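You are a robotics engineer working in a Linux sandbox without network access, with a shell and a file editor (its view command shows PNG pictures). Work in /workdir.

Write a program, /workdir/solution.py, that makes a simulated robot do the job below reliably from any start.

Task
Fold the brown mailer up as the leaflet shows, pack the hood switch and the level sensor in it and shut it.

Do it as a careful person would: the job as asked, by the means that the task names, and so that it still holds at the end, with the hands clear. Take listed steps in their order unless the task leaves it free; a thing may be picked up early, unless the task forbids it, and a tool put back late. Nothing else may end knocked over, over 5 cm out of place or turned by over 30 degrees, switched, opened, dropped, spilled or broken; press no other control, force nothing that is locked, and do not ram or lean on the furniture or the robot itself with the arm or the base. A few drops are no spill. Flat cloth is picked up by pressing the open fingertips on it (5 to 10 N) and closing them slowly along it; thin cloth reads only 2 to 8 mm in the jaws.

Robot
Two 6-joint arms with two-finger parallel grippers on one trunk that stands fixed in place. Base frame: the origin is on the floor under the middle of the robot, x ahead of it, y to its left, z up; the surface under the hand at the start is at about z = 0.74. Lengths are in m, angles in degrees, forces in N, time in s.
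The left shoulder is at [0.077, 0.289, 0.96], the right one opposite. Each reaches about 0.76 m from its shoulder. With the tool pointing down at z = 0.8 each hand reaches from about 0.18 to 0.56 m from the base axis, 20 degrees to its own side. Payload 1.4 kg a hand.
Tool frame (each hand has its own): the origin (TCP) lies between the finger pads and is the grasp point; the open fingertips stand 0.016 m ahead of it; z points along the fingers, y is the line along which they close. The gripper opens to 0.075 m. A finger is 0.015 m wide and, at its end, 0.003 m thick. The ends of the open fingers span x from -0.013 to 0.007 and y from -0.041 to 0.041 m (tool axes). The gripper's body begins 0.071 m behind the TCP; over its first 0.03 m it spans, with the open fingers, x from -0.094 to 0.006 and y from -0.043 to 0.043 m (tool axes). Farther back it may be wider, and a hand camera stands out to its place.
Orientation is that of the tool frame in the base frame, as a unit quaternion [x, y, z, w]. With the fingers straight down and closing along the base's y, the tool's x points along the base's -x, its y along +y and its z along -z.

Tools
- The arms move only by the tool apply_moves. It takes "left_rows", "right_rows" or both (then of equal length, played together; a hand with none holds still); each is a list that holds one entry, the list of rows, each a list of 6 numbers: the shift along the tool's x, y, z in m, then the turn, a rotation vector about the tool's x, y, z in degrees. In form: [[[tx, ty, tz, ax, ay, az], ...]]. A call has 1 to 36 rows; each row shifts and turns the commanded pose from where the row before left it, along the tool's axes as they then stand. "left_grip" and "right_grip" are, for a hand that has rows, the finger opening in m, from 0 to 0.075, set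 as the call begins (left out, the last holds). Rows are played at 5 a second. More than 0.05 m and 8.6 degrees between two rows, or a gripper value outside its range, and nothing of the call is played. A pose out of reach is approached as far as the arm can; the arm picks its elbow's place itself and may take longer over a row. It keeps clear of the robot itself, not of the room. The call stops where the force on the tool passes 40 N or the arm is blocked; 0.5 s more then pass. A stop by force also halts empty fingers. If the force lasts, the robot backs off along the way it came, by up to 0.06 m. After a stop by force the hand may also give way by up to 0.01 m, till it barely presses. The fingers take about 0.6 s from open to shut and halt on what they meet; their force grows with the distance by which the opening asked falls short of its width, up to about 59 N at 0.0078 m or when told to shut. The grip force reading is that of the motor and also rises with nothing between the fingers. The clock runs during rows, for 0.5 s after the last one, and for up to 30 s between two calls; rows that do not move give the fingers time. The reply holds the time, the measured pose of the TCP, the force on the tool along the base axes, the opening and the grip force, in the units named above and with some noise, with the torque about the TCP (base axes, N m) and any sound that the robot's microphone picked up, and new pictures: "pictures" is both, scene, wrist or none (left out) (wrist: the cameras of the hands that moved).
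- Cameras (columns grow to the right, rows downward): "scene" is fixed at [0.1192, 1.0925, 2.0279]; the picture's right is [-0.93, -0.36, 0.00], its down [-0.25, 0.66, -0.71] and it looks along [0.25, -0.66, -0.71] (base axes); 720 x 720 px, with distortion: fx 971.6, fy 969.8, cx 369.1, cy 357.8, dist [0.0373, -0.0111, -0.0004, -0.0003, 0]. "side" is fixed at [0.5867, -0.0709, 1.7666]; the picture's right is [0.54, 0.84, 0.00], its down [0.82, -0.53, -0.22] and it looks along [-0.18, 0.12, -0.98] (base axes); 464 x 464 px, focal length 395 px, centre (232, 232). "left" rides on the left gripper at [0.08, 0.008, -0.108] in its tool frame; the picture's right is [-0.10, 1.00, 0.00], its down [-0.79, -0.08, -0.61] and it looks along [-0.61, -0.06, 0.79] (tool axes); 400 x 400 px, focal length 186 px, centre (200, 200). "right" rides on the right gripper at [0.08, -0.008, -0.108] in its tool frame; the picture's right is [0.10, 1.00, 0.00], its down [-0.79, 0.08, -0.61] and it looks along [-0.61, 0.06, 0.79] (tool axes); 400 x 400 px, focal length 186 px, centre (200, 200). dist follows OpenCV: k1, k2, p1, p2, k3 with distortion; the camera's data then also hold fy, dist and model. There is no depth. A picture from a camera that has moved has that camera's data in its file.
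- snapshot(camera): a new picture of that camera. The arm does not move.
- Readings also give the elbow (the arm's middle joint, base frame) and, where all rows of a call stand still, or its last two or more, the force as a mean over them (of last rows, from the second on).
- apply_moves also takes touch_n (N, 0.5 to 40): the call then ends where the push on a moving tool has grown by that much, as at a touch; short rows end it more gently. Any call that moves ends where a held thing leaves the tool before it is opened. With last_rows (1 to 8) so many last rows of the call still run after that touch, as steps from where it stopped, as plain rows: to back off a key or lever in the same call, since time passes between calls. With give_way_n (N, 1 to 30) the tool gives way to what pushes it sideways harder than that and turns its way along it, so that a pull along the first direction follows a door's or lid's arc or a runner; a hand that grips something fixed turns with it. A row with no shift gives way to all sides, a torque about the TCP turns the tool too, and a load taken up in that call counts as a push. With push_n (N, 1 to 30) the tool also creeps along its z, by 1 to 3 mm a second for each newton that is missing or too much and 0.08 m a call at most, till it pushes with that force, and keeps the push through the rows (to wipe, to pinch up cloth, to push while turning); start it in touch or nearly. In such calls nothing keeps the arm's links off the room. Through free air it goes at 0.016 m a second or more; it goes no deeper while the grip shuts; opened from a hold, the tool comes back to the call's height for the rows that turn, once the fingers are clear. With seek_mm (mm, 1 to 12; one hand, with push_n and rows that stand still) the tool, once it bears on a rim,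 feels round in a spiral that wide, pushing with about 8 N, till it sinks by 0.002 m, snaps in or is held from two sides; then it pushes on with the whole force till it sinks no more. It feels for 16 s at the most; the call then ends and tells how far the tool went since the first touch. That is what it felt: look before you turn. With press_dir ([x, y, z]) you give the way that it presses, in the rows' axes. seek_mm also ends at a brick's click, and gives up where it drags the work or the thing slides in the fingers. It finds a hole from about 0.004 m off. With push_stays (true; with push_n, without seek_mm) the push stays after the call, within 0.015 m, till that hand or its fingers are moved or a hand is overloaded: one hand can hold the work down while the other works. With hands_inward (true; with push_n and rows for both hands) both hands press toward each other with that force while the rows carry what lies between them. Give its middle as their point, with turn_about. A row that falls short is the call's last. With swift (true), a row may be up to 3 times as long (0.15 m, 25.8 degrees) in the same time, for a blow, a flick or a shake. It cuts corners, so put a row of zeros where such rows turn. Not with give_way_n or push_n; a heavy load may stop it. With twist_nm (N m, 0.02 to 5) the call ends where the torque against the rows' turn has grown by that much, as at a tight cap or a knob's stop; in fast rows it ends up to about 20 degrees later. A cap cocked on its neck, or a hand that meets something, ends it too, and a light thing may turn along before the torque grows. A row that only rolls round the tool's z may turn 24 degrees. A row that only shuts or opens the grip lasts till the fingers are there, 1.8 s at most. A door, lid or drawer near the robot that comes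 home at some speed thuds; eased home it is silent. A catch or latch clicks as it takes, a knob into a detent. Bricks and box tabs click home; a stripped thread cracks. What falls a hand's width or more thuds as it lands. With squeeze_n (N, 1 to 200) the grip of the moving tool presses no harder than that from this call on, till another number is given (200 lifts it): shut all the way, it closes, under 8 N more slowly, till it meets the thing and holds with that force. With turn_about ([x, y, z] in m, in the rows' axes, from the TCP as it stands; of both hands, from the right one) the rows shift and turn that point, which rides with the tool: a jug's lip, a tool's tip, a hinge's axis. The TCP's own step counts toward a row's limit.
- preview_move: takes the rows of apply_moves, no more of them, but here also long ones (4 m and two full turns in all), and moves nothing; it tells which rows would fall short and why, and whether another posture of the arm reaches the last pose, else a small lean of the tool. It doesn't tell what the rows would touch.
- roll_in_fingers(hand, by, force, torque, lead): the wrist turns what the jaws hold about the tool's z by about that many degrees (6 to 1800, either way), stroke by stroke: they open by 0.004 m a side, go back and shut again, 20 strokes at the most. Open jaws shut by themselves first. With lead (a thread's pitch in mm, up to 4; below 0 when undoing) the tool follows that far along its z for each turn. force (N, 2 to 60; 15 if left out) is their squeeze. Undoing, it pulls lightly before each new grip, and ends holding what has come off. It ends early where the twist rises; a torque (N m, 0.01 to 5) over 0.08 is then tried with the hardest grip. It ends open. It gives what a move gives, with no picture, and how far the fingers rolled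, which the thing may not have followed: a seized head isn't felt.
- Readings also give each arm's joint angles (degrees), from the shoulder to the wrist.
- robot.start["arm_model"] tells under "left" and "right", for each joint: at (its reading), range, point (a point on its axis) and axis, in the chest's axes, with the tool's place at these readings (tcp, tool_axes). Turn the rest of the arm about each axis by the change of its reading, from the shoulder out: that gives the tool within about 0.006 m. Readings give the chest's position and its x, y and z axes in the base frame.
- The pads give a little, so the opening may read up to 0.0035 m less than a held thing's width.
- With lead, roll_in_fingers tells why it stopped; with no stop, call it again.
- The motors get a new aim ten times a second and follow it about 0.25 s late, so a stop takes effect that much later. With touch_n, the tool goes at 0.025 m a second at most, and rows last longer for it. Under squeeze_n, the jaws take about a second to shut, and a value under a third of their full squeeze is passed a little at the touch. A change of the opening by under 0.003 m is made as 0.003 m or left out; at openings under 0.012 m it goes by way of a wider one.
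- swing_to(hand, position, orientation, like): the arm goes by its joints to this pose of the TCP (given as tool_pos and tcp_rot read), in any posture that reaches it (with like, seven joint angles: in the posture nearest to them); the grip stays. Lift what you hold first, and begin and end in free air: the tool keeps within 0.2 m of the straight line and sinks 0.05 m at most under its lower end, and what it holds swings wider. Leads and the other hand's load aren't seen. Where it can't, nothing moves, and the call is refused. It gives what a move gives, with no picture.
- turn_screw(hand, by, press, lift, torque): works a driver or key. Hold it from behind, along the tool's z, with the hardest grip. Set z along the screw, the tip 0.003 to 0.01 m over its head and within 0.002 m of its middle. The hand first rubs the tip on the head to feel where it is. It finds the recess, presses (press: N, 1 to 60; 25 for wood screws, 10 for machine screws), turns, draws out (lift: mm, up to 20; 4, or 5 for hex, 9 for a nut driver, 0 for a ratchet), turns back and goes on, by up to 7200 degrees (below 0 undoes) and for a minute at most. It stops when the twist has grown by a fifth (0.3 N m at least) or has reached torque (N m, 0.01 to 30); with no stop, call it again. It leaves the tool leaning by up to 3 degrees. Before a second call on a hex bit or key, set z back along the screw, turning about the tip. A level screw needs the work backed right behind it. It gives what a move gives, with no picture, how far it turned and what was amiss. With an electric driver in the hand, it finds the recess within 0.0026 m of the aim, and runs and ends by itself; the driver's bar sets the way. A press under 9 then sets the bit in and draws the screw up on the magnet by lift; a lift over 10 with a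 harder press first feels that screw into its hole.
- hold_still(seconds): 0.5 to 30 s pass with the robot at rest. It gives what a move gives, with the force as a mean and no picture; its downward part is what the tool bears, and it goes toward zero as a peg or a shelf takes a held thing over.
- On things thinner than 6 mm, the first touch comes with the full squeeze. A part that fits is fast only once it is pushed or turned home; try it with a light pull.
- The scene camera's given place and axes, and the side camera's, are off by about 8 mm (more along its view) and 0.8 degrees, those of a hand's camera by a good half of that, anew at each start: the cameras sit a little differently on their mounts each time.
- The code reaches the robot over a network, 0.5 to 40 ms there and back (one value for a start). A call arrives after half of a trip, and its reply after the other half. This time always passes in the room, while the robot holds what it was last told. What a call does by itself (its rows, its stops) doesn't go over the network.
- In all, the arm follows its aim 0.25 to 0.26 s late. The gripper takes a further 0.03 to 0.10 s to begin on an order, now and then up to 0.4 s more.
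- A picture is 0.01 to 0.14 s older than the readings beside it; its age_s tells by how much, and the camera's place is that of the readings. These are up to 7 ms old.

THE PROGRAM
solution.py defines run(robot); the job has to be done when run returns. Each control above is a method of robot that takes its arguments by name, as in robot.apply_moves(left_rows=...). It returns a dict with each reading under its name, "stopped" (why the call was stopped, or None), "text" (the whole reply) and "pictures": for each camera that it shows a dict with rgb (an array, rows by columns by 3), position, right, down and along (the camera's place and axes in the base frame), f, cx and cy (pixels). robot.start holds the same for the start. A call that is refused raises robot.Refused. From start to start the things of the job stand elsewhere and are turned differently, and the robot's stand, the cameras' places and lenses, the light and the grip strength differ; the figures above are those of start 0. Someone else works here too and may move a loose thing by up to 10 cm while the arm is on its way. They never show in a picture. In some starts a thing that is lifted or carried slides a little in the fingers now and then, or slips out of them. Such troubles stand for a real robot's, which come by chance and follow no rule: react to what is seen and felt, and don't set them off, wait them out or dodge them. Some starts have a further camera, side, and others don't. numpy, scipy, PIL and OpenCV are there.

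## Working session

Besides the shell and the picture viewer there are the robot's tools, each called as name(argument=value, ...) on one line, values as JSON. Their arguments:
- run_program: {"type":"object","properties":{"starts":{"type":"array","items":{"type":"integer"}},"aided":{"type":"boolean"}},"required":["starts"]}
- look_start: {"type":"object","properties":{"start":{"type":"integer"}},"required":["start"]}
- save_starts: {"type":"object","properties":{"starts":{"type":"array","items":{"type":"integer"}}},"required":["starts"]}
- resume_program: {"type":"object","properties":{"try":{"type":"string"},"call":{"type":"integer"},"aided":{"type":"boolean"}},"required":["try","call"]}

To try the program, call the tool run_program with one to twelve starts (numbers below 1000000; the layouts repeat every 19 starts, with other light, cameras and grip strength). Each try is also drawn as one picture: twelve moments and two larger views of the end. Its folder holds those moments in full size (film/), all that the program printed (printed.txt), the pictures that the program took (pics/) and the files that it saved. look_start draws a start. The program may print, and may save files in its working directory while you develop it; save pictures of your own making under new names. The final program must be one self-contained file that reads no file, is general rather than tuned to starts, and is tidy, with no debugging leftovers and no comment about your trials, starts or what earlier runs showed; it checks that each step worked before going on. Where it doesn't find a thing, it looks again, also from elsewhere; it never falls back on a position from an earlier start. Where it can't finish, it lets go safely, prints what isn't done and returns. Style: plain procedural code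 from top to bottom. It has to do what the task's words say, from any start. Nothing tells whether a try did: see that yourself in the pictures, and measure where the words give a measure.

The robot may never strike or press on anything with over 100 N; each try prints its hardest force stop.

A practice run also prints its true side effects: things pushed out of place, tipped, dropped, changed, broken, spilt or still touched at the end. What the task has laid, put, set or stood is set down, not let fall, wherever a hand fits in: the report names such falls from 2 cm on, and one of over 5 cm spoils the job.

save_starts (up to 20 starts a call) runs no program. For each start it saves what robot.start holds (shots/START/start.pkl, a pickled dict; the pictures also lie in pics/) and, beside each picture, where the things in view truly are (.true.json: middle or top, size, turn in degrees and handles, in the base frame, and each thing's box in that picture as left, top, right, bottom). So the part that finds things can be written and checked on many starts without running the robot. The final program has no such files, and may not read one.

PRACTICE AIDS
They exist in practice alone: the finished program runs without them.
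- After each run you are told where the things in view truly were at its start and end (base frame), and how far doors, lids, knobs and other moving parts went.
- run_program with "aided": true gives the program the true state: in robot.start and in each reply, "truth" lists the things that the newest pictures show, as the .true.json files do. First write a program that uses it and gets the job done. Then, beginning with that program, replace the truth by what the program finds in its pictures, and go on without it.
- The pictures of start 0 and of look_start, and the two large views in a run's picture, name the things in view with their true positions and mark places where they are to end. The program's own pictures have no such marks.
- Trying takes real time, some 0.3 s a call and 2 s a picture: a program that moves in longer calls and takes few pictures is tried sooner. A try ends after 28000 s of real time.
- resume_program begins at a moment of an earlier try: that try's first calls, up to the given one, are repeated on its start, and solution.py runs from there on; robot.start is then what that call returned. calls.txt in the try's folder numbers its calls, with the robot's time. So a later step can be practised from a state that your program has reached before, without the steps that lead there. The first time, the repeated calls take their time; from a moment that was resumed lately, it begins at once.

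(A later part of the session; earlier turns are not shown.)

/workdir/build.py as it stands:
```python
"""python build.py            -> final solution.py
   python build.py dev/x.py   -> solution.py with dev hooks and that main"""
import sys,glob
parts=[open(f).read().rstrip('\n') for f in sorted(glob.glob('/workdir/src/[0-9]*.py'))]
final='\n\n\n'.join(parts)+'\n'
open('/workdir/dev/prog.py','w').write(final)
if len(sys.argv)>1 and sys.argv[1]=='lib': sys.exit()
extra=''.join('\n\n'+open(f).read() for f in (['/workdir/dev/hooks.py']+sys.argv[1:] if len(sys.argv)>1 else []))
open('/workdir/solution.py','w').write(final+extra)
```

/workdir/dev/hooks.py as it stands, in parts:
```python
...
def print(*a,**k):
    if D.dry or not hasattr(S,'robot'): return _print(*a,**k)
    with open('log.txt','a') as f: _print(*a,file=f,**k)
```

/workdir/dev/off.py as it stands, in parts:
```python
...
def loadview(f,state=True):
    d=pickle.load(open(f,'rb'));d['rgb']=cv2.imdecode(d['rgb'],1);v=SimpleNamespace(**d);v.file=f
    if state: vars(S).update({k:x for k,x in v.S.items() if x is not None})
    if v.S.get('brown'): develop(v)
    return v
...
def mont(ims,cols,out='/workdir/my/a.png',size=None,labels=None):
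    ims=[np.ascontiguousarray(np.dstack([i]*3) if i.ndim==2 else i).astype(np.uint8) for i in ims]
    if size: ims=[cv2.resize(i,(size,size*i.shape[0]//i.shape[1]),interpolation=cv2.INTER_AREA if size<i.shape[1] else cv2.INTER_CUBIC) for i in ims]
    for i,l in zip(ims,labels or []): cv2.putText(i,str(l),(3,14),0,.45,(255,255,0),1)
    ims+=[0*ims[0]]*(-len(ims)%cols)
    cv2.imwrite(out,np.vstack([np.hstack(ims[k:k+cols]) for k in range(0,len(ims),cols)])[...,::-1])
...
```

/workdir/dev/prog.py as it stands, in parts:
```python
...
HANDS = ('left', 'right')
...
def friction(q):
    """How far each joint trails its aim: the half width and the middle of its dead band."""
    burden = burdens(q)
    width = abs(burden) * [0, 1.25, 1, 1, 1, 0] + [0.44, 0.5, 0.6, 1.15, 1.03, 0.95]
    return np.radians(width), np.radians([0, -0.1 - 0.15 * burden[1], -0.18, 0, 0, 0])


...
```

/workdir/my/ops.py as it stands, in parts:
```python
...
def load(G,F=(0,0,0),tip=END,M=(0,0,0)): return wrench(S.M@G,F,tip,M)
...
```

run_program(starts=[43,39,40,47,36,54], aided=true)

```text
start 43: the program ran to its end; ended at 427 s after 215 calls; force stops 0; side effects: returns box lid is still touched; returns box right dust is still touched; picture: runs/095_start43/film.png
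truly, at the start (base frame, m): brown mailer middle [0.377, 0.068, 0.741], turned -86.0 degrees; hood switch middle [0.514, 0.283, 0.748], turned -94.0 degrees; brown mailer inside top [0.381, 0.068, 0.743], turned -86.0 degrees; level sensor middle [0.358, -0.316, 0.748], turned -127.0 degrees; brown mailer right front ear middle [0.31, -0.043, 0.741], turned to -0.0 degrees (shut 90.0, open 0.0); brown mailer right wall top middle [0.387, -0.079, 0.741], turned to -0.0 degrees (shut 90.0, open 0.0); brown mailer right inner wall middle [0.389, -0.109, 0.741], turned to -0.0 degrees (shut 90.0, open 0.0); brown mailer right outer wall middle [0.385, -0.048, 0.741], turned to -0.0 degrees (shut 90.0, open 0.0); brown mailer front wall middle [0.301, 0.063, 0.741], turned to 0.0 degrees (shut 90.0, open 0.0); brown mailer right back ear middle [0.459, -0.033, 0.741], turned to 0.0 degrees (shut 90.0, open 0.0); brown mailer back wall middle [0.454, 0.073, 0.741], turned to -0.0 degrees (shut 90.0, open 0.0); brown mailer left inner wall middle [0.366, 0.244, 0.741], turned to -0.0 degrees (shut 90.0, open 0.0); brown mailer left front ear middle [0.295, 0.169, 0.741], turned to -0.0 degrees (shut 90.0, open 0.0); brown mailer right lid wing middle [0.535, -0.019, 0.741], turned to 0.0 degrees (shut 90.0, open 0.0); brown mailer left outer wall middle [0.37, 0.184, 0.741], turned to -0.0 degrees (shut 90.0, open 0.0); brown mailer left wall top middle [0.368, 0.214, 0.741], turned to -0.0 degrees (shut 90.0, open 0.0)
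truly, at the end (base frame, m): brown mailer middle [0.433, -0.081, 0.741], turned -93.0 degrees; hood switch middle [0.428, 0.479, 0.748], turned -52.0 degrees; brown mailer inside top [0.437, -0.081, 0.743], turned -93.0 degrees; level sensor middle [0.333, -0.472, 0.748], turned -140.0 degrees; brown mailer right lid wing middle [0.474, -0.18, 0.844], turned to -4.7 degrees (shut 90.0, open 0.0); brown mailer right back ear middle [0.455, -0.165, 0.766], turned to 96.1 degrees (shut 90.0, open 0.0); brown mailer lid middle [0.477, -0.083, 0.844], turned to -1.1 degrees (shut 90.0, open 0.0); brown mailer back wall middle [0.48, -0.083, 0.769], turned to 92.9 degrees (shut 90.0, open 0.0); brown mailer right front ear middle [0.399, -0.167, 0.769], turned to 82.4 degrees (shut 90.0, open 0.0); brown mailer right outer wall middle [0.427, -0.197, 0.742], turned to 0.7 degrees (shut 90.0, open 0.0); brown mailer tuck flap middle [0.476, -0.083, 0.915], turned to -1.4 degrees (shut 90.0, open 0.0); brown mailer right wall top middle [0.425, -0.228, 0.742], turned to 1.0 degrees (shut 90.0, open 0.0); brown mailer left lid wing middle [0.482, 0.013, 0.844], turned to -0.8 degrees (shut 90.0, open 0.0); brown mailer front wall middle [0.382, -0.079, 0.769], turned to 87.1 degrees (shut 90.0, open 0.0); brown mailer right inner wall middle [0.424, -0.258, 0.744], turned to 1.0 degrees (shut 90.0, open 0.0); brown mailer left wall top middle [0.439, 0.041, 0.788], turned to 53.0 degrees (shut 90.0, open 0.0)
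truly, parts that move: brown mailer right front ear turns from 90 (shut) to 0 (open) degrees: -0 at the start, -28.2 to 148.9 on the way, 82.4 at the end; brown mailer right wall top turns from 90 (shut) to 0 (open) degrees: -0 at the start, -0 to 3.3 on the way, 1 at the end; brown mailer right inner wall turns from 90 (shut) to 0 (open) degrees: -0 at the start, -0 to 1.2 on the way, 1 at the end; brown mailer right outer wall turns from 90 (shut) to 0 (open) degrees: -0 at the start, -0 to 4.7 on the way, 0.7 at the end; brown mailer front wall turns from 90 (shut) to 0 (open) degrees: 0 at the start, 0 to 92.9 on the way, 87.1 at the end; brown mailer right back ear turns from 90 (shut) to 0 (open) degrees: 0 at the start, -22.9 to 169.8 on the way, 96.1 at the end; brown mailer back wall turns from 90 (shut) to 0 (open) degrees: -0 at the start, -0 to 145.6 on the way, 92.9 at the end; brown mailer left inner wall turns from 90 (shut) to 0 (open) degrees: -0 at the start, -0 to 111.3 on the way, 61.3 at the end
TROUBLE side1 side

start 39: the program ran to its end; ended at 635 s after 384 calls; force stops 0; side effects: none; picture: runs/095_start39/film.png
truly, at the start (base frame, m): brown mailer middle [0.371, -0.105, 0.741], turned -101.0 degrees; hood switch middle [0.504, 0.081, 0.748], turned -116.0 degrees; brown mailer inside top [0.375, -0.106, 0.743], turned -101.0 degrees; level sensor middle [0.373, -0.487, 0.748], turned -95.0 degrees; brown mailer right wall top middle [0.343, -0.249, 0.741], turned to -0.0 degrees (shut 90.0, open 0.0); brown mailer right inner wall middle [0.337, -0.278, 0.741], turned to -0.0 degrees (shut 90.0, open 0.0); brown mailer right outer wall middle [0.349, -0.219, 0.741], turned to -0.0 degrees (shut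 90.0, open 0.0); brown mailer right front ear middle [0.277, -0.194, 0.741], turned to -0.0 degrees (shut 90.0, open 0.0); brown mailer right back ear middle [0.424, -0.224, 0.741], turned to 0.0 degrees (shut 90.0, open 0.0); brown mailer front wall middle [0.297, -0.09, 0.741], turned to 0.0 degrees (shut 90.0, open 0.0); brown mailer back wall middle [0.447, -0.12, 0.741], turned to -0.0 degrees (shut 90.0, open 0.0); brown mailer right lid wing middle [0.501, -0.229, 0.741], turned to 0.0 degrees (shut 90.0, open 0.0); brown mailer lid middle [0.52, -0.134, 0.741], turned to -0.0 degrees (shut 90.0, open 0.0); brown mailer left front ear middle [0.319, 0.014, 0.741], turned to -0.0 degrees (shut 90.0, open 0.0); brown mailer left outer wall middle [0.394, 0.009, 0.741], turned to -0.0 degrees (shut 90.0, open 0.0); brown mailer left back ear middle [0.466, -0.015, 0.741], turned to 0.0 degrees (shut 90.0, open 0.0)
truly, at the end (base frame, m): brown mailer middle [0.403, 0.036, 0.741], turned -109.0 degrees; hood switch middle [0.421, 0.072, 0.751], turned -18.0 degrees; brown mailer inside top [0.407, 0.035, 0.743], turned -109.0 degrees; level sensor middle [0.387, 0.013, 0.751], turned -49.0 degrees; brown mailer left lid wing middle [0.426, 0.109, 0.809], turned to 90.6 degrees (shut 90.0, open 0.0); brown mailer right lid wing middle [0.375, -0.035, 0.809], turned to 91.8 degrees (shut 90.0, open 0.0); brown mailer left wall top middle [0.431, 0.117, 0.796], turned to 90.9 degrees (shut 90.0, open 0.0); brown mailer right wall top middle [0.375, -0.044, 0.796], turned to 90.5 degrees (shut 90.0, open 0.0); brown mailer left outer wall middle [0.432, 0.12, 0.769], turned to 89.5 degrees (shut 90.0, open 0.0); brown mailer right outer wall middle [0.373, -0.047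, 0.769], turned to 89.5 degrees (shut 90.0, open 0.0); brown mailer left front ear middle [0.405, 0.126, 0.767], turned to 89.4 degrees (shut 90.0, open 0.0); brown mailer left inner wall middle [0.43, 0.113, 0.77], turned to 88.4 degrees (shut 90.0, open 0.0); brown mailer right inner wall middle [0.376, -0.04, 0.77], turned to 88.7 degrees (shut 90.0, open 0.0); brown mailer right front ear middle [0.349, -0.035, 0.767], turned to 89.4 degrees (shut 90.0, open 0.0); brown mailer right back ear middle [0.4, -0.053, 0.767], turned to 89.4 degrees (shut 90.0, open 0.0); brown mailer left back ear middle [0.457, 0.107, 0.767], turned to 89.4 degrees (shut 90.0, open 0.0)
truly, parts that move: brown mailer right wall top turns from 90 (shut) to 0 (open) degrees: -0 at the start, -0 to 98.5 on the way, 90.5 at the end; brown mailer right inner wall turns from 90 (shut) to 0 (open) degrees: -0 at the start, -0 to 108.1 on the way, 88.7 at the end; brown mailer right outer wall turns from 90 (shut) to 0 (open) degrees: -0 at the start, -0 to 90.5 on the way, 89.5 at the end; brown mailer right front ear turns from 90 (shut) to 0 (open) degrees: -0 at the start, -27.2 to 161 on the way, 89.4 at the end; brown mailer right back ear turns from 90 (shut) to 0 (open) degrees: 0 at the start, -29 to 171.8 on the way, 89.4 at the end; brown mailer front wall turns from 90 (shut) to 0 (open) degrees: 0 at the start, 0 to 92.9 on the way, 90.8 at the end; brown mailer back wall turns from 90 (shut) to 0 (open) degrees: -0 at the start, -0 to 147.3 on the way, 91.1 at the end; brown mailer right lid wing turns from 90 (shut) to 0 (open) degrees: 0 at the start, -4.7 to 166.1 on the way, 91.8 at the end
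#384 635s lid 0.66 [403 36 -19] e[-0 -2 0.2] lid=52/87 tuck=55/91

start 40: the program ran to its end; ended at 541 s after 304 calls; force stops 0; side effects: none; picture: runs/095_start40/film.png
truly, at the start (base frame, m): brown mailer middle [0.433, -0.058, 0.741], turned -134.0 degrees; hood switch middle [0.63, 0.282, 0.748], turned -123.0 degrees; brown mailer inside top [0.436, -0.061, 0.743], turned -134.0 degrees; level sensor middle [0.444, -0.333, 0.748], turned -134.0 degrees; brown mailer right wall top middle [0.331, -0.164, 0.741], turned to -0.0 degrees (shut 90.0, open 0.0); brown mailer right outer wall middle [0.353, -0.142, 0.741], turned to -0.0 degrees (shut 90.0, open 0.0); brown mailer right inner wall middle [0.31, -0.185, 0.741], turned to -0.0 degrees (shut 90.0, open 0.0); brown mailer right back ear middle [0.413, -0.187, 0.741], turned to 0.0 degrees (shut 90.0, open 0.0); brown mailer right front ear middle [0.306, -0.082, 0.741], turned to -0.0 degrees (shut 90.0, open 0.0); brown mailer right lid wing middle [0.475, -0.233, 0.741], turned to 0.0 degrees (shut 90.0, open 0.0); brown mailer back wall middle [0.488, -0.112, 0.741], turned to -0.0 degrees (shut 90.0, open 0.0); brown mailer front wall middle [0.379, -0.005, 0.741], turned to 0.0 degrees (shut 90.0, open 0.0); brown mailer lid middle [0.542, -0.164, 0.741], turned to -0.0 degrees (shut 90.0, open 0.0); brown mailer left front ear middle [0.453, 0.07, 0.741], turned to -0.0 degrees (shut 90.0, open 0.0); brown mailer tuck flap middle [0.593, -0.213, 0.741], turned to -0.0 degrees (shut 90.0, open 0.0); brown mailer left back ear middle [0.561, -0.034, 0.741], turned to 0.0 degrees (shut 90.0, open 0.0)
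truly, at the end (base frame, m): brown mailer middle [0.42, -0.06, 0.741], turned -94.0 degrees; hood switch middle [0.432, -0.021, 0.751], turned -3.0 degrees; brown mailer inside top [0.424, -0.06, 0.743], turned -94.0 degrees; level sensor middle [0.362, -0.472, 0.748], turned -164.0 degrees; brown mailer right lid wing middle [0.462, -0.159, 0.844], turned to -2.4 degrees (shut 90.0, open 0.0); brown mailer right wall top middle [0.415, -0.145, 0.796], turned to 90.7 degrees (shut 90.0, open 0.0); brown mailer right front ear middle [0.387, -0.143, 0.768], turned to 89.4 degrees (shut 90.0, open 0.0); brown mailer right outer wall middle [0.415, -0.148, 0.769], turned to 89.5 degrees (shut 90.0, open 0.0); brown mailer right inner wall middle [0.415, -0.141, 0.77], turned to 88.5 degrees (shut 90.0, open 0.0); brown mailer left lid wing middle [0.476, 0.034, 0.844], turned to -8.7 degrees (shut 90.0, open 0.0); brown mailer left wall top middle [0.426, 0.025, 0.797], turned to 90.3 degrees (shut 90.0, open 0.0); brown mailer left front ear middle [0.398, 0.027, 0.768], turned to 89.4 degrees (shut 90.0, open 0.0); brown mailer left outer wall middle [0.426, 0.029, 0.769], turned to 89.5 degrees (shut 90.0, open 0.0); brown mailer left inner wall middle [0.425, 0.022, 0.77], turned to 89.0 degrees (shut 90.0, open 0.0); brown mailer left back ear middle [0.453, 0.024, 0.767], turned to 89.4 degrees (shut 90.0, open 0.0)
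truly, parts that move: brown mailer right wall top turns from 90 (shut) to 0 (open) degrees: -0 at the start, -0 to 98.3 on the way, 90.7 at the end; brown mailer right outer wall turns from 90 (shut) to 0 (open) degrees: -0 at the start, -0 to 90.6 on the way, 89.5 at the end; brown mailer right inner wall turns from 90 (shut) to 0 (open) degrees: -0 at the start, -0 to 111.4 on the way, 88.5 at the end; brown mailer right back ear turns from 90 (shut) to 0 (open) degrees: 0 at the start, -28 to 169.5 on the way, 89.4 at the end; brown mailer right front ear turns from 90 (shut) to 0 (open) degrees: -0 at the start, -27.6 to 154 on the way, 89.4 at the end; brown mailer right lid wing turns from 90 (shut) to 0 (open) degrees: 0 at the start, -7.6 to 1.3 on the way, -2.4 at the end; brown mailer back wall turns from 90 (shut) to 0 (open) degrees: -0 at the start, -0 to 147 on the way, 91 at the end; brown mailer front wall turns from 90 (shut) to 0 (open) degrees: 0 at the start, 0 to 92.9 on the way, 89.4 at the end
TROUBLE pack the hood switch was not found

start 47: the program ran to its end; ended at 512 s after 296 calls; force stops 0; side effects: none; picture: runs/095_start47/film.png
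truly, at the start (base frame, m): brown mailer middle [0.463, -0.087, 0.741], turned -104.0 degrees; hood switch middle [0.57, 0.149, 0.748], turned -113.0 degrees; brown mailer inside top [0.467, -0.088, 0.743], turned -104.0 degrees; level sensor middle [0.437, -0.504, 0.748], turned -78.0 degrees; brown mailer right inner wall middle [0.421, -0.259, 0.741], turned to -0.0 degrees (shut 90.0, open 0.0); brown mailer left inner wall middle [0.504, 0.085, 0.741], turned to -0.0 degrees (shut 90.0, open 0.0); brown mailer right wall top middle [0.428, -0.23, 0.741], turned to -0.0 degrees (shut 90.0, open 0.0)
truly, at the end (base frame, m): brown mailer middle [0.425, -0.052, 0.741], turned -93.0 degrees; hood switch middle [0.427, -0.02, 0.751], turned -3.0 degrees; brown mailer inside top [0.429, -0.053, 0.743], turned -93.0 degrees; level sensor middle [0.437, -0.504, 0.748], turned -78.0 degrees; brown mailer right lid wing middle [0.466, -0.152, 0.844], turned to -0.6 degrees (shut 90.0, open 0.0); brown mailer left lid wing middle [0.48, 0.041, 0.844], turned to -9.8 degrees (shut 90.0, open 0.0); brown mailer right wall top middle [0.42, -0.137, 0.796], turned to 91.1 degrees (shut 90.0, open 0.0); brown mailer left wall top middle [0.429, 0.033, 0.796], turned to 90.8 degrees (shut 90.0, open 0.0); brown mailer right front ear middle [0.392, -0.136, 0.768], turned to 89.4 degrees (shut 90.0, open 0.0); brown mailer right outer wall middle [0.42, -0.141, 0.769], turned to 89.5 degrees (shut 90.0, open 0.0); brown mailer left front ear middle [0.401, 0.034, 0.768], turned to 89.4 degrees (shut 90.0, open 0.0); brown mailer right inner wall middle [0.42, -0.134, 0.77], turned to 88.2 degrees (shut 90.0, open 0.0); brown mailer left outer wall middle [0.429, 0.036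, 0.769], turned to 89.5 degrees (shut 90.0, open 0.0); brown mailer right back ear middle [0.447, -0.139, 0.767], turned to 89.4 degrees (shut 90.0, open 0.0); brown mailer left inner wall middle [0.429, 0.029, 0.77], turned to 88.5 degrees (shut 90.0, open 0.0); brown mailer left back ear middle [0.457, 0.031, 0.767], turned to 89.6 degrees (shut 90.0, open 0.0)
truly, parts that move: brown mailer right inner wall turns from 90 (shut) to 0 (open) degrees: -0 at the start, -0 to 111.5 on the way, 88.2 at the end; brown mailer left inner wall turns from 90 (shut) to 0 (open) degrees: -0 at the start, -0.1 to 106.2 on the way, 88.5 at the end; brown mailer right wall top turns from 90 (shut) to 0 (open) degrees: -0 at the start, -0 to 98.8 on the way, 91.1 at the end; brown mailer right front ear turns from 90 (shut) to 0 (open) degrees: -0 at the start, -28 to 162 on the way, 89.4 at the end; brown mailer right outer wall turns from 90 (shut) to 0 (open) degrees: -0 at the start, -0 to 90.6 on the way, 89.5 at the end; brown mailer front wall turns from 90 (shut) to 0 (open) degrees: 0 at the start, 0 to 92.9 on the way, 89.4 at the end; brown mailer left front ear turns from 90 (shut) to 0 (open) degrees: -0 at the start, -29.1 to 149 on the way, 89.4 at the end; brown mailer right back ear turns from 90 (shut) to 0 (open) degrees: 0 at the start, -29.4 to 172 on the way, 89.4 at the end
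TROUBLE pack the hood switch was not found

start 36: the program ran to its end; ended at 359 s after 194 calls; force stops 1, the hardest at 40 N; side effects: returns box lid is still touched; returns box left dust is still touched; returns box right side is still touched; returns box right inner is still touched; returns box right roll is still touched; picture: runs/095_start36/film.png
truly, at the start (base frame, m): brown mailer middle [0.246, 0.059, 0.741], turned -80.0 degrees; hood switch middle [0.269, 0.34, 0.748], turned -92.0 degrees; brown mailer inside top [0.25, 0.059, 0.743], turned -80.0 degrees; level sensor middle [0.395, -0.221, 0.748], turned -101.0 degrees; brown mailer right back ear middle [0.338, -0.033, 0.741], turned to 0.0 degrees (shut 90.0, open 0.0); brown mailer right wall top middle [0.271, -0.086, 0.741], turned to -0.0 degrees (shut 90.0, open 0.0); brown mailer right inner wall middle [0.277, -0.116, 0.741], turned to -0.0 degrees (shut 90.0, open 0.0); brown mailer right outer wall middle [0.266, -0.056, 0.741], turned to -0.0 degrees (shut 90.0, open 0.0); brown mailer right lid wing middle [0.412, -0.011, 0.741], turned to 0.0 degrees (shut 90.0, open 0.0); brown mailer right front ear middle [0.19, -0.059, 0.741], turned to -0.0 degrees (shut 90.0, open 0.0); brown mailer back wall middle [0.322, 0.072, 0.741], turned to -0.0 degrees (shut 90.0, open 0.0); brown mailer left back ear middle [0.302, 0.176, 0.741], turned to 0.0 degrees (shut 90.0, open 0.0); brown mailer left lid wing middle [0.379, 0.18, 0.741], turned to 0.0 degrees (shut 90.0, open 0.0); brown mailer lid middle [0.395, 0.085, 0.741], turned to -0.0 degrees (shut 90.0, open 0.0); brown mailer left wall top middle [0.221, 0.203, 0.741], turned to -0.0 degrees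 (shut 90.0, open 0.0); brown mailer left inner wall middle [0.216, 0.233, 0.741], turned to -0.0 degrees (shut 90.0, open 0.0)
truly, at the end (base frame, m): brown mailer middle [0.413, 0.074, 0.741], turned -84.0 degrees; hood switch middle [0.335, 0.474, 0.748], turned -64.0 degrees; brown mailer inside top [0.417, 0.074, 0.743], turned -84.0 degrees; level sensor middle [0.343, -0.477, 0.748], turned -162.0 degrees; brown mailer right outer wall middle [0.423, -0.014, 0.769], turned to 89.9 degrees (shut 90.0, open 0.0); brown mailer right inner wall middle [0.422, -0.008, 0.772], turned to 109.1 degrees (shut 90.0, open 0.0); brown mailer right back ear middle [0.449, -0.008, 0.767], turned to 89.5 degrees (shut 90.0, open 0.0); brown mailer left lid wing middle [0.449, 0.175, 0.844], turned to -4.2 degrees (shut 90.0, open 0.0); brown mailer right wall top middle [0.422, -0.011, 0.798], turned to 70.5 degrees (shut 90.0, open 0.0); brown mailer right front ear middle [0.393, -0.014, 0.769], turned to 89.4 degrees (shut 90.0, open 0.0); brown mailer left back ear middle [0.431, 0.159, 0.767], turned to 97.0 degrees (shut 90.0, open 0.0); brown mailer lid middle [0.458, 0.079, 0.844], turned to 0.8 degrees (shut 90.0, open 0.0); brown mailer right lid wing middle [0.47, -0.017, 0.844], turned to -1.5 degrees (shut 90.0, open 0.0); brown mailer back wall middle [0.461, 0.079, 0.769], turned to 91.5 degrees (shut 90.0, open 0.0); brown mailer left front ear middle [0.374, 0.156, 0.769], turned to 85.4 degrees (shut 90.0, open 0.0); brown mailer left outer wall middle [0.4, 0.189, 0.742], turned to 1.0 degrees (shut 90.0, open 0.0)
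truly, parts that move: brown mailer right back ear turns from 90 (shut) to 0 (open) degrees: 0 at the start, -28.4 to 170.8 on the way, 89.5 at the end; brown mailer right wall top turns from 90 (shut) to 0 (open) degrees: -0 at the start, -0 to 98.8 on the way, 70.5 at the end; brown mailer right inner wall turns from 90 (shut) to 0 (open) degrees: -0 at the start, -0 to 111.2 on the way, 109.1 at the end; brown mailer right outer wall turns from 90 (shut) to 0 (open) degrees: -0 at the start, -0 to 90.5 on the way, 89.9 at the end; brown mailer right lid wing turns from 90 (shut) to 0 (open) degrees: 0 at the start, -4.7 to 1.4 on the way, -1.5 at the end; brown mailer right front ear turns from 90 (shut) to 0 (open) degrees: -0 at the start, -27.3 to 160.3 on the way, 89.4 at the end; brown mailer back wall turns from 90 (shut) to 0 (open) degrees: -0 at the start, -0 to 146.9 on the way, 91.5 at the end; brown mailer left back ear turns from 90 (shut) to 0 (open) degrees: 0 at the start, -25.6 to 172 on the way, 97 at the end
TROUBLE side1 stopped in row 7 (right hand): the force on the tool passed its limit at 40 N (the readings are from after the stop); the commanded pose is now the measured one

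start 54: the program ran to its end; ended at 439 s after 215 calls; force stops 0; side effects: returns box lid is still touched; returns box right dust is still touched; picture: runs/095_start54/film.png
truly, at the start (base frame, m): brown mailer middle [0.26, 0.023, 0.741], turned -101.0 degrees; hood switch middle [0.403, 0.282, 0.748], turned -93.0 degrees; brown mailer inside top [0.264, 0.023, 0.743], turned -101.0 degrees; level sensor middle [0.275, -0.333, 0.748], turned -116.0 degrees; brown mailer right lid wing middle [0.391, -0.1, 0.741], turned to 0.0 degrees (shut 90.0, open 0.0); brown mailer right back ear middle [0.314, -0.095, 0.741], turned to 0.0 degrees (shut 90.0, open 0.0); brown mailer right wall top middle [0.233, -0.121, 0.741], turned to -0.0 degrees (shut 90.0, open 0.0); brown mailer right inner wall middle [0.227, -0.15, 0.741], turned to -0.0 degrees (shut 90.0, open 0.0); brown mailer right outer wall middle [0.238, -0.091, 0.741], turned to -0.0 degrees (shut 90.0, open 0.0); brown mailer lid middle [0.409, -0.005, 0.741], turned to -0.0 degrees (shut 90.0, open 0.0); brown mailer back wall middle [0.335, 0.009, 0.741], turned to -0.0 degrees (shut 90.0, open 0.0); brown mailer left outer wall middle [0.282, 0.137, 0.741], turned to -0.0 degrees (shut 90.0, open 0.0); brown mailer left front ear middle [0.206, 0.142, 0.741], turned to -0.0 degrees (shut 90.0, open 0.0); brown mailer front wall middle [0.185, 0.038, 0.741], turned to 0.0 degrees (shut 90.0, open 0.0); brown mailer tuck flap middle [0.479, -0.018, 0.741], turned to -0.0 degrees (shut 90.0, open 0.0); brown mailer left wall top middle [0.287, 0.168, 0.741], turned to -0.0 degrees (shut 90.0, open 0.0)
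truly, at the end (base frame, m): brown mailer middle [0.423, -0.068, 0.742], turned -96.0 degrees; hood switch middle [0.358, 0.481, 0.748], turned -64.0 degrees; brown mailer inside top [0.427, -0.068, 0.743], turned -96.0 degrees; level sensor middle [0.342, -0.465, 0.748], turned -134.0 degrees; brown mailer right lid wing middle [0.464, -0.169, 0.844], turned to -6.0 degrees (shut 90.0, open 0.0); brown mailer right back ear middle [0.444, -0.152, 0.768], turned to 97.4 degrees (shut 90.0, open 0.0); brown mailer lid middle [0.471, -0.072, 0.844], turned to 6.1 degrees (shut 90.0, open 0.0); brown mailer back wall middle [0.473, -0.072, 0.769], turned to 87.8 degrees (shut 90.0, open 0.0); brown mailer right front ear middle [0.385, -0.152, 0.769], turned to 83.6 degrees (shut 90.0, open 0.0); brown mailer right outer wall middle [0.412, -0.183, 0.742], turned to 0.6 degrees (shut 90.0, open 0.0); brown mailer right wall top middle [0.409, -0.214, 0.742], turned to -0.0 degrees (shut 90.0, open 0.0); brown mailer tuck flap middle [0.468, -0.072, 0.915], turned to -4.6 degrees (shut 90.0, open 0.0); brown mailer left inner wall middle [0.436, 0.058, 0.807], turned to 25.4 degrees (shut 90.0, open 0.0); brown mailer front wall middle [0.373, -0.063, 0.769], turned to 86.7 degrees (shut 90.0, open 0.0); brown mailer right inner wall middle [0.406, -0.244, 0.742], turned to -0.1 degrees (shut 90.0, open 0.0); brown mailer left lid wing middle [0.481, 0.024, 0.844], turned to -1.5 degrees (shut 90.0, open 0.0)
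truly, parts that move: brown mailer right lid wing turns from 90 (shut) to 0 (open) degrees: 0 at the start, -34.9 to 0.1 on the way, -6 at the end; brown mailer right back ear turns from 90 (shut) to 0 (open) degrees: 0 at the start, -25.9 to 172 on the way, 97.4 at the end; brown mailer right wall top turns from 90 (shut) to 0 (open) degrees: -0 at the start, -0 to -0 on the way, -0 at the end; brown mailer right inner wall turns from 90 (shut) to 0 (open) degrees: -0 at the start, -0.1 to -0 on the way, -0.1 at the end; brown mailer right outer wall turns from 90 (shut) to 0 (open) degrees: -0 at the start, -0 to 3.2 on the way, 0.6 at the end; brown mailer lid turns from 90 (shut) to 0 (open) degrees: -0 at the start, -3.1 to 12.1 on the way, 6.1 at the end; brown mailer back wall turns from 90 (shut) to 0 (open) degrees: -0 at the start, -0 to 146.6 on the way, 87.8 at the end; brown mailer left outer wall turns from 90 (shut) to 0 (open) degrees: -0 at the start, -0 to 69 on the way, 40.3 at the end
TROUBLE side1 side
```

```bash
cd /workdir && cat > /tmp/t.py <<'E'
exec(open('/workdir/dev/off.py').read())
for n in (43,39,40,47,36,54):
    L=pickle.load(open(f'/workdir/runs/095_start{n}/moves.pkl','rb'))
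    for h in HANDS:
        F=[m for m in L if m['h']==h and m['who'][0] in('tour','views_of','find_part','park','travel') and not m['load'].any()]
        r=[];s=[]
        for j in range(6):
            x=[((m['lag'][j]-friction(m['q'])[1][j])/friction(m['q'])[0][j]) for m in F if abs(m['q'][j]-m['before'][j])>.1]
            r.append(np.median(np.abs(x)));s.append(np.std(np.abs(x)))
        print(n,h[0],np.round(r,2),np.round(s,2),'e',np.round(np.sqrt(np.mean([m['e']**2 for m in F],0))*1000,1))
E
python /tmp/t.py
```

```text
43 l [0.8  0.92 0.92 1.15 0.99 1.05] [0.32 0.14 0.28 0.42 0.62 0.63] e [3.8 1.4 2.2]
43 r [0.96 0.88 0.9  1.1  1.05 0.81] [0.32 0.25 0.29 0.35 0.29 0.57] e [2.1 1.2 2.8]
39 l [0.49 0.92 0.85 1.19 0.9  1.17] [0.3  0.28 0.34 0.54 0.31 0.57] e [2.9 2.3 3.2]
39 r [0.74 0.93 0.97 1.22 1.16 1.12] [0.41 0.2  0.31 0.47 0.62 0.76] e [3.3 2.2 2.8]
40 l [0.57 0.87 0.96 0.87 1.13 0.92] [0.38 0.32 0.36 0.33 0.33 0.58] e [2.2 3.1 2.3]
40 r [0.52 1.03 0.92 1.17 1.06 0.96] [0.32 0.34 0.39 0.35 0.58 0.63] e [3.6 2.7 2.5]
47 l [0.93 0.92 1.06 1.24 0.92 1.28] [0.6  0.28 0.49 0.64 0.31 0.62] e [3.2 2.  3.2]
47 r [0.82 0.95 0.94 1.06 1.07 1.13] [0.48 0.2  0.43 0.43 0.65 0.87] e [3.  2.4 3. ]
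36 l [0.52 0.88 0.7  1.05 0.93 0.95] [0.4  0.31 0.45 0.57 0.41 0.67] e [3.2 2.5 3.4]
36 r [0.78 0.87 1.03 1.11 0.99 1.32] [0.38 0.2  0.34 0.58 0.66 0.92] e [3.3 1.4 1.9]
54 l [0.85 0.96 1.   0.87 0.79 1.09] [0.38 0.24 0.22 0.34 0.36 0.66] e [2.3 1.8 1.3]
54 r [0.52 0.92 0.99 1.26 0.95 0.97] [0.24 0.21 0.29 0.58 0.35 0.59] e [3.  2.3 3.8]
```

```bash
cd /workdir && cat > /tmp/t.py <<'E'
exec(open('/workdir/dev/off.py').read())
A=[]
for n in (43,39,40,47,36,54):
    L=pickle.load(open(f'/workdir/runs/095_start{n}/moves.pkl','rb'));A+=L
    for h in HANDS:
        F=[m for m in L if m['h']==h and m['who'][0] in('tour','views_of','find_part') and not m['load'].any()]
        r=[];s=[];c=[]
        for j in range(6):
            G=[m for m in F if abs(m['q'][j]-m['before'][j])>.05]
            x=np.array([np.sign(m['lag'][j]-friction(m['q'])[1][j]) for m in G]);y=np.degrees([m['want'][j]-m['q'][j] for m in G])
            k=np.linalg.lstsq(np.c_[x,x*0+1],y,rcond=None)[0];r.append(k[0]);c.append(k[1]);s.append(np.std(y-k[0]*x-k[1]))
        if n in(43,39,40): print(n,h[0],np.round(r,2),np.round(c,2),np.round(s,2))
import collections
W=collections.defaultdict(list)
for m in A:
    if not m['load'].any(): W[tuple(m['who'][:2])].append(m['e']*1000)
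for k,v in W.items():
    if len(v)>10: print(k,len(v),np.round(np.mean(v,0),1),np.round(np.std(v,0),1))
E
python /tmp/t.py
```

```text
43 l [-0.1  -0.12 -0.15  0.03 -0.1  -0.06] [ 0.02  0.05 -0.1   0.13  0.05 -0.  ] [0.27 0.15 0.24 0.27 0.16 0.14]
43 r [ 0.03 -0.13 -0.14  0.02  0.01 -0.22] [-0.05 -0.04  0.15 -0.07  0.03 -0.01] [0.17 0.34 0.23 0.24 0.16 0.18]
39 l [-0.17 -0.15 -0.15 -0.01 -0.21  0.07] [-0.03  0.18 -0.25  0.27 -0.07 -0.03] [0.3  0.26 0.29 0.35 0.19 0.2 ]
39 r [-0.05 -0.18 -0.07  0.17  0.   -0.02] [ 0.15  0.08  0.07 -0.16  0.11  0.05] [0.36 0.28 0.19 0.23 0.13 0.19]
40 l [ 0.07 -0.08  0.01 -0.33  0.05 -0.13] [ 0.12  0.34 -0.17  0.07 -0.02 -0.15] [0.45 0.36 0.3  0.29 0.21 0.34]
40 r [-0.18  0.05 -0.09  0.07 -0.05 -0.01] [ 0.03  0.11 -0.11  0.07 -0.06 -0.12] [0.4  0.37 0.43 0.35 0.16 0.18]
('tour', 'survey') 36 [-0.  -0.   0.4] [1.2 1.8 1.7]
('find_part', 'set_aside') 22 [-0.5 -0.4 -0.3] [1.8 1.3 1. ]
('find_part', 'pick') 36 [-1.8 -0.5  0.2] [1.8 2.4 2.1]
('pick', 'set_aside') 20 [-2.   0.2 -0.6] [1.5 1.3 0.9]
('set_aside', 'st_aside') 20 [2.  0.8 2.3] [7.1 4.1 3.7]
('park', 'find_part') 15 [2.7 0.3 0.1] [1.4 2.  1.6]
('drag', 'lay_out') 60 [-0.5  0.   0.7] [7.1 3.4 3.6]
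('views_of', 'look') 138 [0.  0.1 0.9] [1.6 2.2 1.6]
('tour', 'calibrate_close') 60 [-0.4  0.1 -0.2] [1.2 1.1 1. ]
('travel', 'press') 12 [-5.5  1.  -1.9] [1.6 2.1 0.9]
('go', 'press') 12 [-1.2 -0.4 -0.8] [1.5 2.  0.7]
('travel', 'pinch_ear') 12 [-5.8  0.6 -6.1] [3.4 3.  6.3]
('go', 'pinch_ear') 12 [-1.4 -0.3 -0.1] [1.9 1.3 1.1]
('go', 'bend') 24 [ 2.9 -0.2  2.1] [2.8 2.6 1.9]
('travel', 'hold_lid') 16 [-3.4 -1.  -6.2] [3.  5.4 2.9]
('go', 'hold_lid') 16 [-2.8  0.1 -0.8] [1.5 1.5 1.3]
('travel', 'fold_ear') 24 [-3.2 -0.1 -1.9] [1.2 1.7 1.2]
('go', 'fold_ear') 48 [ 0.2 -0.   0.5] [3.  1.5 1.7]
('go', 'release') 28 [2.9 0.2 2.1] [1.6 1.8 1.4]
('carry', 'fold_ears') 11 [ 1.9  0.6 -0.4] [1.6 1.9 0.9]
('go', 'press_wall') 12 [ 1.5 -1.9  1.4] [2.1 4.2 1.2]
('go', 'get_under_side') 18 [-0.2  0.4 -1.7] [1.5 2.9 1.5]
('go', 'close_side') 18 [ 0.7 -8.3  8.6] [10.  13.7 17.7]
('go', 'lock_side') 59 [ 6.  -6.2  9.8] [ 8.5 10.7 13. ]
('go', 'pack') 12 [-0.4 -1.1  0.8] [3.2 2.5 2.1]
```

```bash
cd /workdir && for n in 43 36 54; do echo == $n; tail -n 9 runs/095_start$n/log.txt | cut -c1-130; done; echo == 39; tail -n 16 runs/095_start39/log.txt | cut -c1-130; cat > dev/mv.py <<'E'
import sys,pickle,numpy as np
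for m in pickle.load(open(f'/workdir/runs/{sys.argv[1]}/moves.pkl','rb')):
    if set(m['who'])&set(sys.argv[2:]): print('#%d'%m['n'],m['h'][0],m['who'][1],(m['e']*1000).round().astype(int).tolist(),np.degrees(m['q']-m['want']).round().astype(int).tolist(),'w%.1f/%.0f'%(m['w']*1000,m['gf']),round(m['load'][2]))
E
python dev/mv.py 095_start43 lock_side close_side | tr -d ','; python dev/mv.py 095_start36 lock_side | tr -d ','
```

```text
== 43
#138 244s rbe 0.85 [377 115 11] e[-1 1 0.0] rbe=96/91
#144 250s B 0.82 [376 115 11] e[-0 -1 -0.1] B=85/87 lid=-1/-3
#152 262s  0.80 [435 -62 -0] e[-0 -5 -0.1] B=93/91 rw=-4/-4
#160 284s lfe 0.82 [432 -68 -1] e[-0 -3 -0.1] lfe=89/89
#168 306s lbe 0.86 [432 -68 -1] e[-0 -4 0.1] lbe=96/95
#176 322s F 0.82 [432 -68 -1] e[-0 -4 0.0] F=87/89
#182 333s  0.69 [435 -79 -2] e[-2 -2 -0.2] lid=-1/-1 lo=6/5 lt=4/3 li=3/3
#215 427s  0.70 [433 -81 -3] e[0 -5 -0.1] lbe=89/90 lo=51/90 lt=53/53 li=61/90
TROUBLE side1 side
== 36
#140 251s lbe 0.85 [384 -136 -8] e[-1 -2 0.0] lbe=97/92
#146 256s B 0.84 [384 -136 -8] e[-0 -0 0.1] B=86/87
#154 269s  0.88 [410 65 3] e[-1 2 0.3] B=90/89 lw=-4/-3
#162 291s rfe 0.89 [409 66 3] e[-1 2 0.2] rfe=91/92
#170 313s rbe 0.87 [410 66 4] e[-1 2 0.1] rbe=97/92
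#178 329s F 0.87 [412 66 4] e[-1 1 0.2] F=87/88 rbe=97/92
#184 340s  0.63 [411 72 6] e[-4 -0 0.2] lid=-1/-1 rbe=97/92 ro=8/7 rt=4/5 ri=4/4
#194 STOP stopped in row 7 (right hand): the force on the tool passed its limit at 40 N (the readings are from after the
TROUBLE side1 stopped in row 7 (right hand): the force on the tool passed its limit at 40 N (the readings are from after the stop)
== 54
#138 247s rbe 0.82 [386 104 6] e[-1 -4 -0.1] rbe=98/92
#144 252s B 0.83 [386 104 6] e[-1 -6 -0.2]
#152 265s  0.79 [410 -64 -2] e[-1 -10 -0.2] B=91/91 rw=-4/-4
#160 287s lfe 0.81 [410 -64 -2] e[-1 -9 -0.2] F=78/78 lfe=92/92
#168 309s lbe 0.86 [410 -64 -2] e[-1 -9 -0.1] lbe=97/97
#176 326s F 0.84 [411 -64 -2] e[-0 -9 -0.3] F=87/87
#182 337s  0.80 [414 -63 -2] e[0 -10 -0.6] lo=6/5 lt=4/3 li=3/3
#215 439s  0.46 [423 -67 -6] e[0 6 -0.3] B=88/88 lid=6/7 tuck=-5/-4 lfe=86/90 lbe=94/90 lo=40/90 lt=60/90 li=25/25
TROUBLE side1 side
== 39
#247 443s  0.85 [420 -45 -3] e[-2 -1 -0.5]
hood switch [ 6. 40. 11.]
#262 469s  0.88 [419 -45 -3] e[1 -3 0.0]
level sensor [-10. -24.  11.]
#265 473s  0.85 [420 -45 -3] e[-0 -1 0.1]
#273 482s  0.69 [427 -1 8] e[-1 -2 -0.1]
#283 496s tuck 0.72 [424 1 8] e[-1 -1 -0.1] tuck=25/25
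#294 511s tuck 0.72 [424 1 9] e[-1 -3 0.1] tuck=62/61
#304 524s lw 0.75 [422 1 10] e[-0 -5 -0.2] lw=24/23
#320 542s lw 0.74 [421 1 9] e[-1 -3 -0.2] lw=91/90
#326 548s  0.84 [421 1 9] e[-1 -1 0.1]
#334 561s  0.74 [404 34 -17] e[-1 2 0.1]
#344 573s rw 0.78 [404 34 -17] e[1 2 -0.0] rw=25/23
#360 592s rw 0.72 [404 34 -17] e[-0 1 0.1] rw=92/91
#381 630s lid,tuck 0.67 [403 36 -19] e[-0 -2 -0.0] lid=52/87 tuck=55/90
#384 635s lid 0.66 [403 36 -19] e[-0 -2 0.2] lid=52/87 tuck=55/91
#186 l close_side [16 2 32] [0 -2 -2 1 5 -3] w38.5/2 -2
#187 l close_side [19 -25 39] [1 -3 -1 -4 2 0] w28.1/0 -2
#188 l close_side [19 -32 40] [1 -2 -2 -4 1 0] w18.7/0 0
#189 l close_side [18 -37 37] [2 -2 -2 -5 0 0] w3.4/0 0
#190 l lock_side [18 -41 34] [1 -1 -1 -8 -2 1] w14.1/0 0
#192 l lock_side [12 -36 25] [1 0 -1 -7 -2 1] w9.5/0 -18
#193 l lock_side [6 -3 10] [0 0 0 -2 1 0] w9.9/0 0
#194 l lock_side [15 -36 32] [1 -1 -1 -7 -1 0] w13.5/0 0
#196 l lock_side [8 -31 17] [1 0 0 -7 -1 0] w8.4/0 -22
#197 l lock_side [7 -4 12] [0 -1 0 -1 1 0] w8.9/0 0
#198 l lock_side [11 -33 27] [1 -1 -1 -6 -1 1] w13.5/0 0
#200 l lock_side [1 -26 8] [1 0 0 -5 -2 0] w7.9/0 -24
#201 l lock_side [9 -5 14] [0 -1 0 -1 1 -1] w8.9/0 0
#202 l lock_side [7 -28 19] [1 -1 -1 -4 -1 1] w13.3/0 0
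#204 l lock_side [-2 -26 5] [2 0 0 -4 -2 0] w9.5/0 -26
#205 l lock_side [9 -5 16] [0 -1 0 -2 1 -1] w10.3/0 0
#206 l lock_side [6 -29 18] [1 -1 -1 -4 -1 2] w13.9/0 0
#208 l lock_side [-4 -25 4] [2 0 0 -3 -2 0] w6.9/0 -27
#209 l lock_side [8 -7 13] [0 -1 0 -2 1 0] w7.6/0 0
#210 l lock_side [4 -29 17] [1 -1 -1 -3 -2 2] w13.2/0 0
#212 l lock_side [9 -7 9] [0 -1 0 -3 0 0] w26.2/0 0
#192 r lock_side [-1 2 0] [0 0 0 0 0 0] w13.6/0 0
```

```bash
cd /workdir && cat > /tmp/t.py <<'E'
exec(open('/workdir/dev/off.py').read())
run='095_start39';L=pickle.load(open(f'/workdir/runs/{run}/looks.pkl','rb'));ims=[];lab=[]
print([(i,l[0][0],''.join(h[0] for h in l[1]),','.join(map(short,l[2]))) for i,l in enumerate(L)])
for i in (2,5,9,15,16,25,27,len(L)-2):
    for k in L[i][0]:
        v=loadview(f'/workdir/runs/{run}/v/{k:04d}.pkl');ims.append(v.rgb);lab.append('%d %s %s'%(k,v.camera[0],','.join(map(short,L[i][2]))))
mont(ims,4,size=330,labels=lab)
E
python /tmp/t.py | tr -d "' "
```

```text
[(0,31,lr,),(1,58,lr,lbe),(2,70,l,B,lbe),(3,82,l,B,lbe,lw),(4,90,l,),(5,93,,base),(6,106,l,F,lfe),(7,111,l,),(8,119,l,lfe),(9,127,l,lbe),(10,133,r,B),(11,141,r,),(12,149,r,rfe),(13,157,r,rbe),(14,165,r,F),(15,171,,),(16,188,r,),(17,194,l,B),(18,202,l,),(19,208,,),(20,225,l,),(21,231,r,),(22,246,l,),(23,261,r,),(24,264,lr,),(25,272,l,),(26,282,l,tuck),(27,293,l,tuck),(28,303,l,lw),(29,319,l,lw),(30,325,r,),(31,333,r,),(32,343,r,rw),(33,359,r,rw),(34,380,lr,lid,tuck),(35,383,,lid)]
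```

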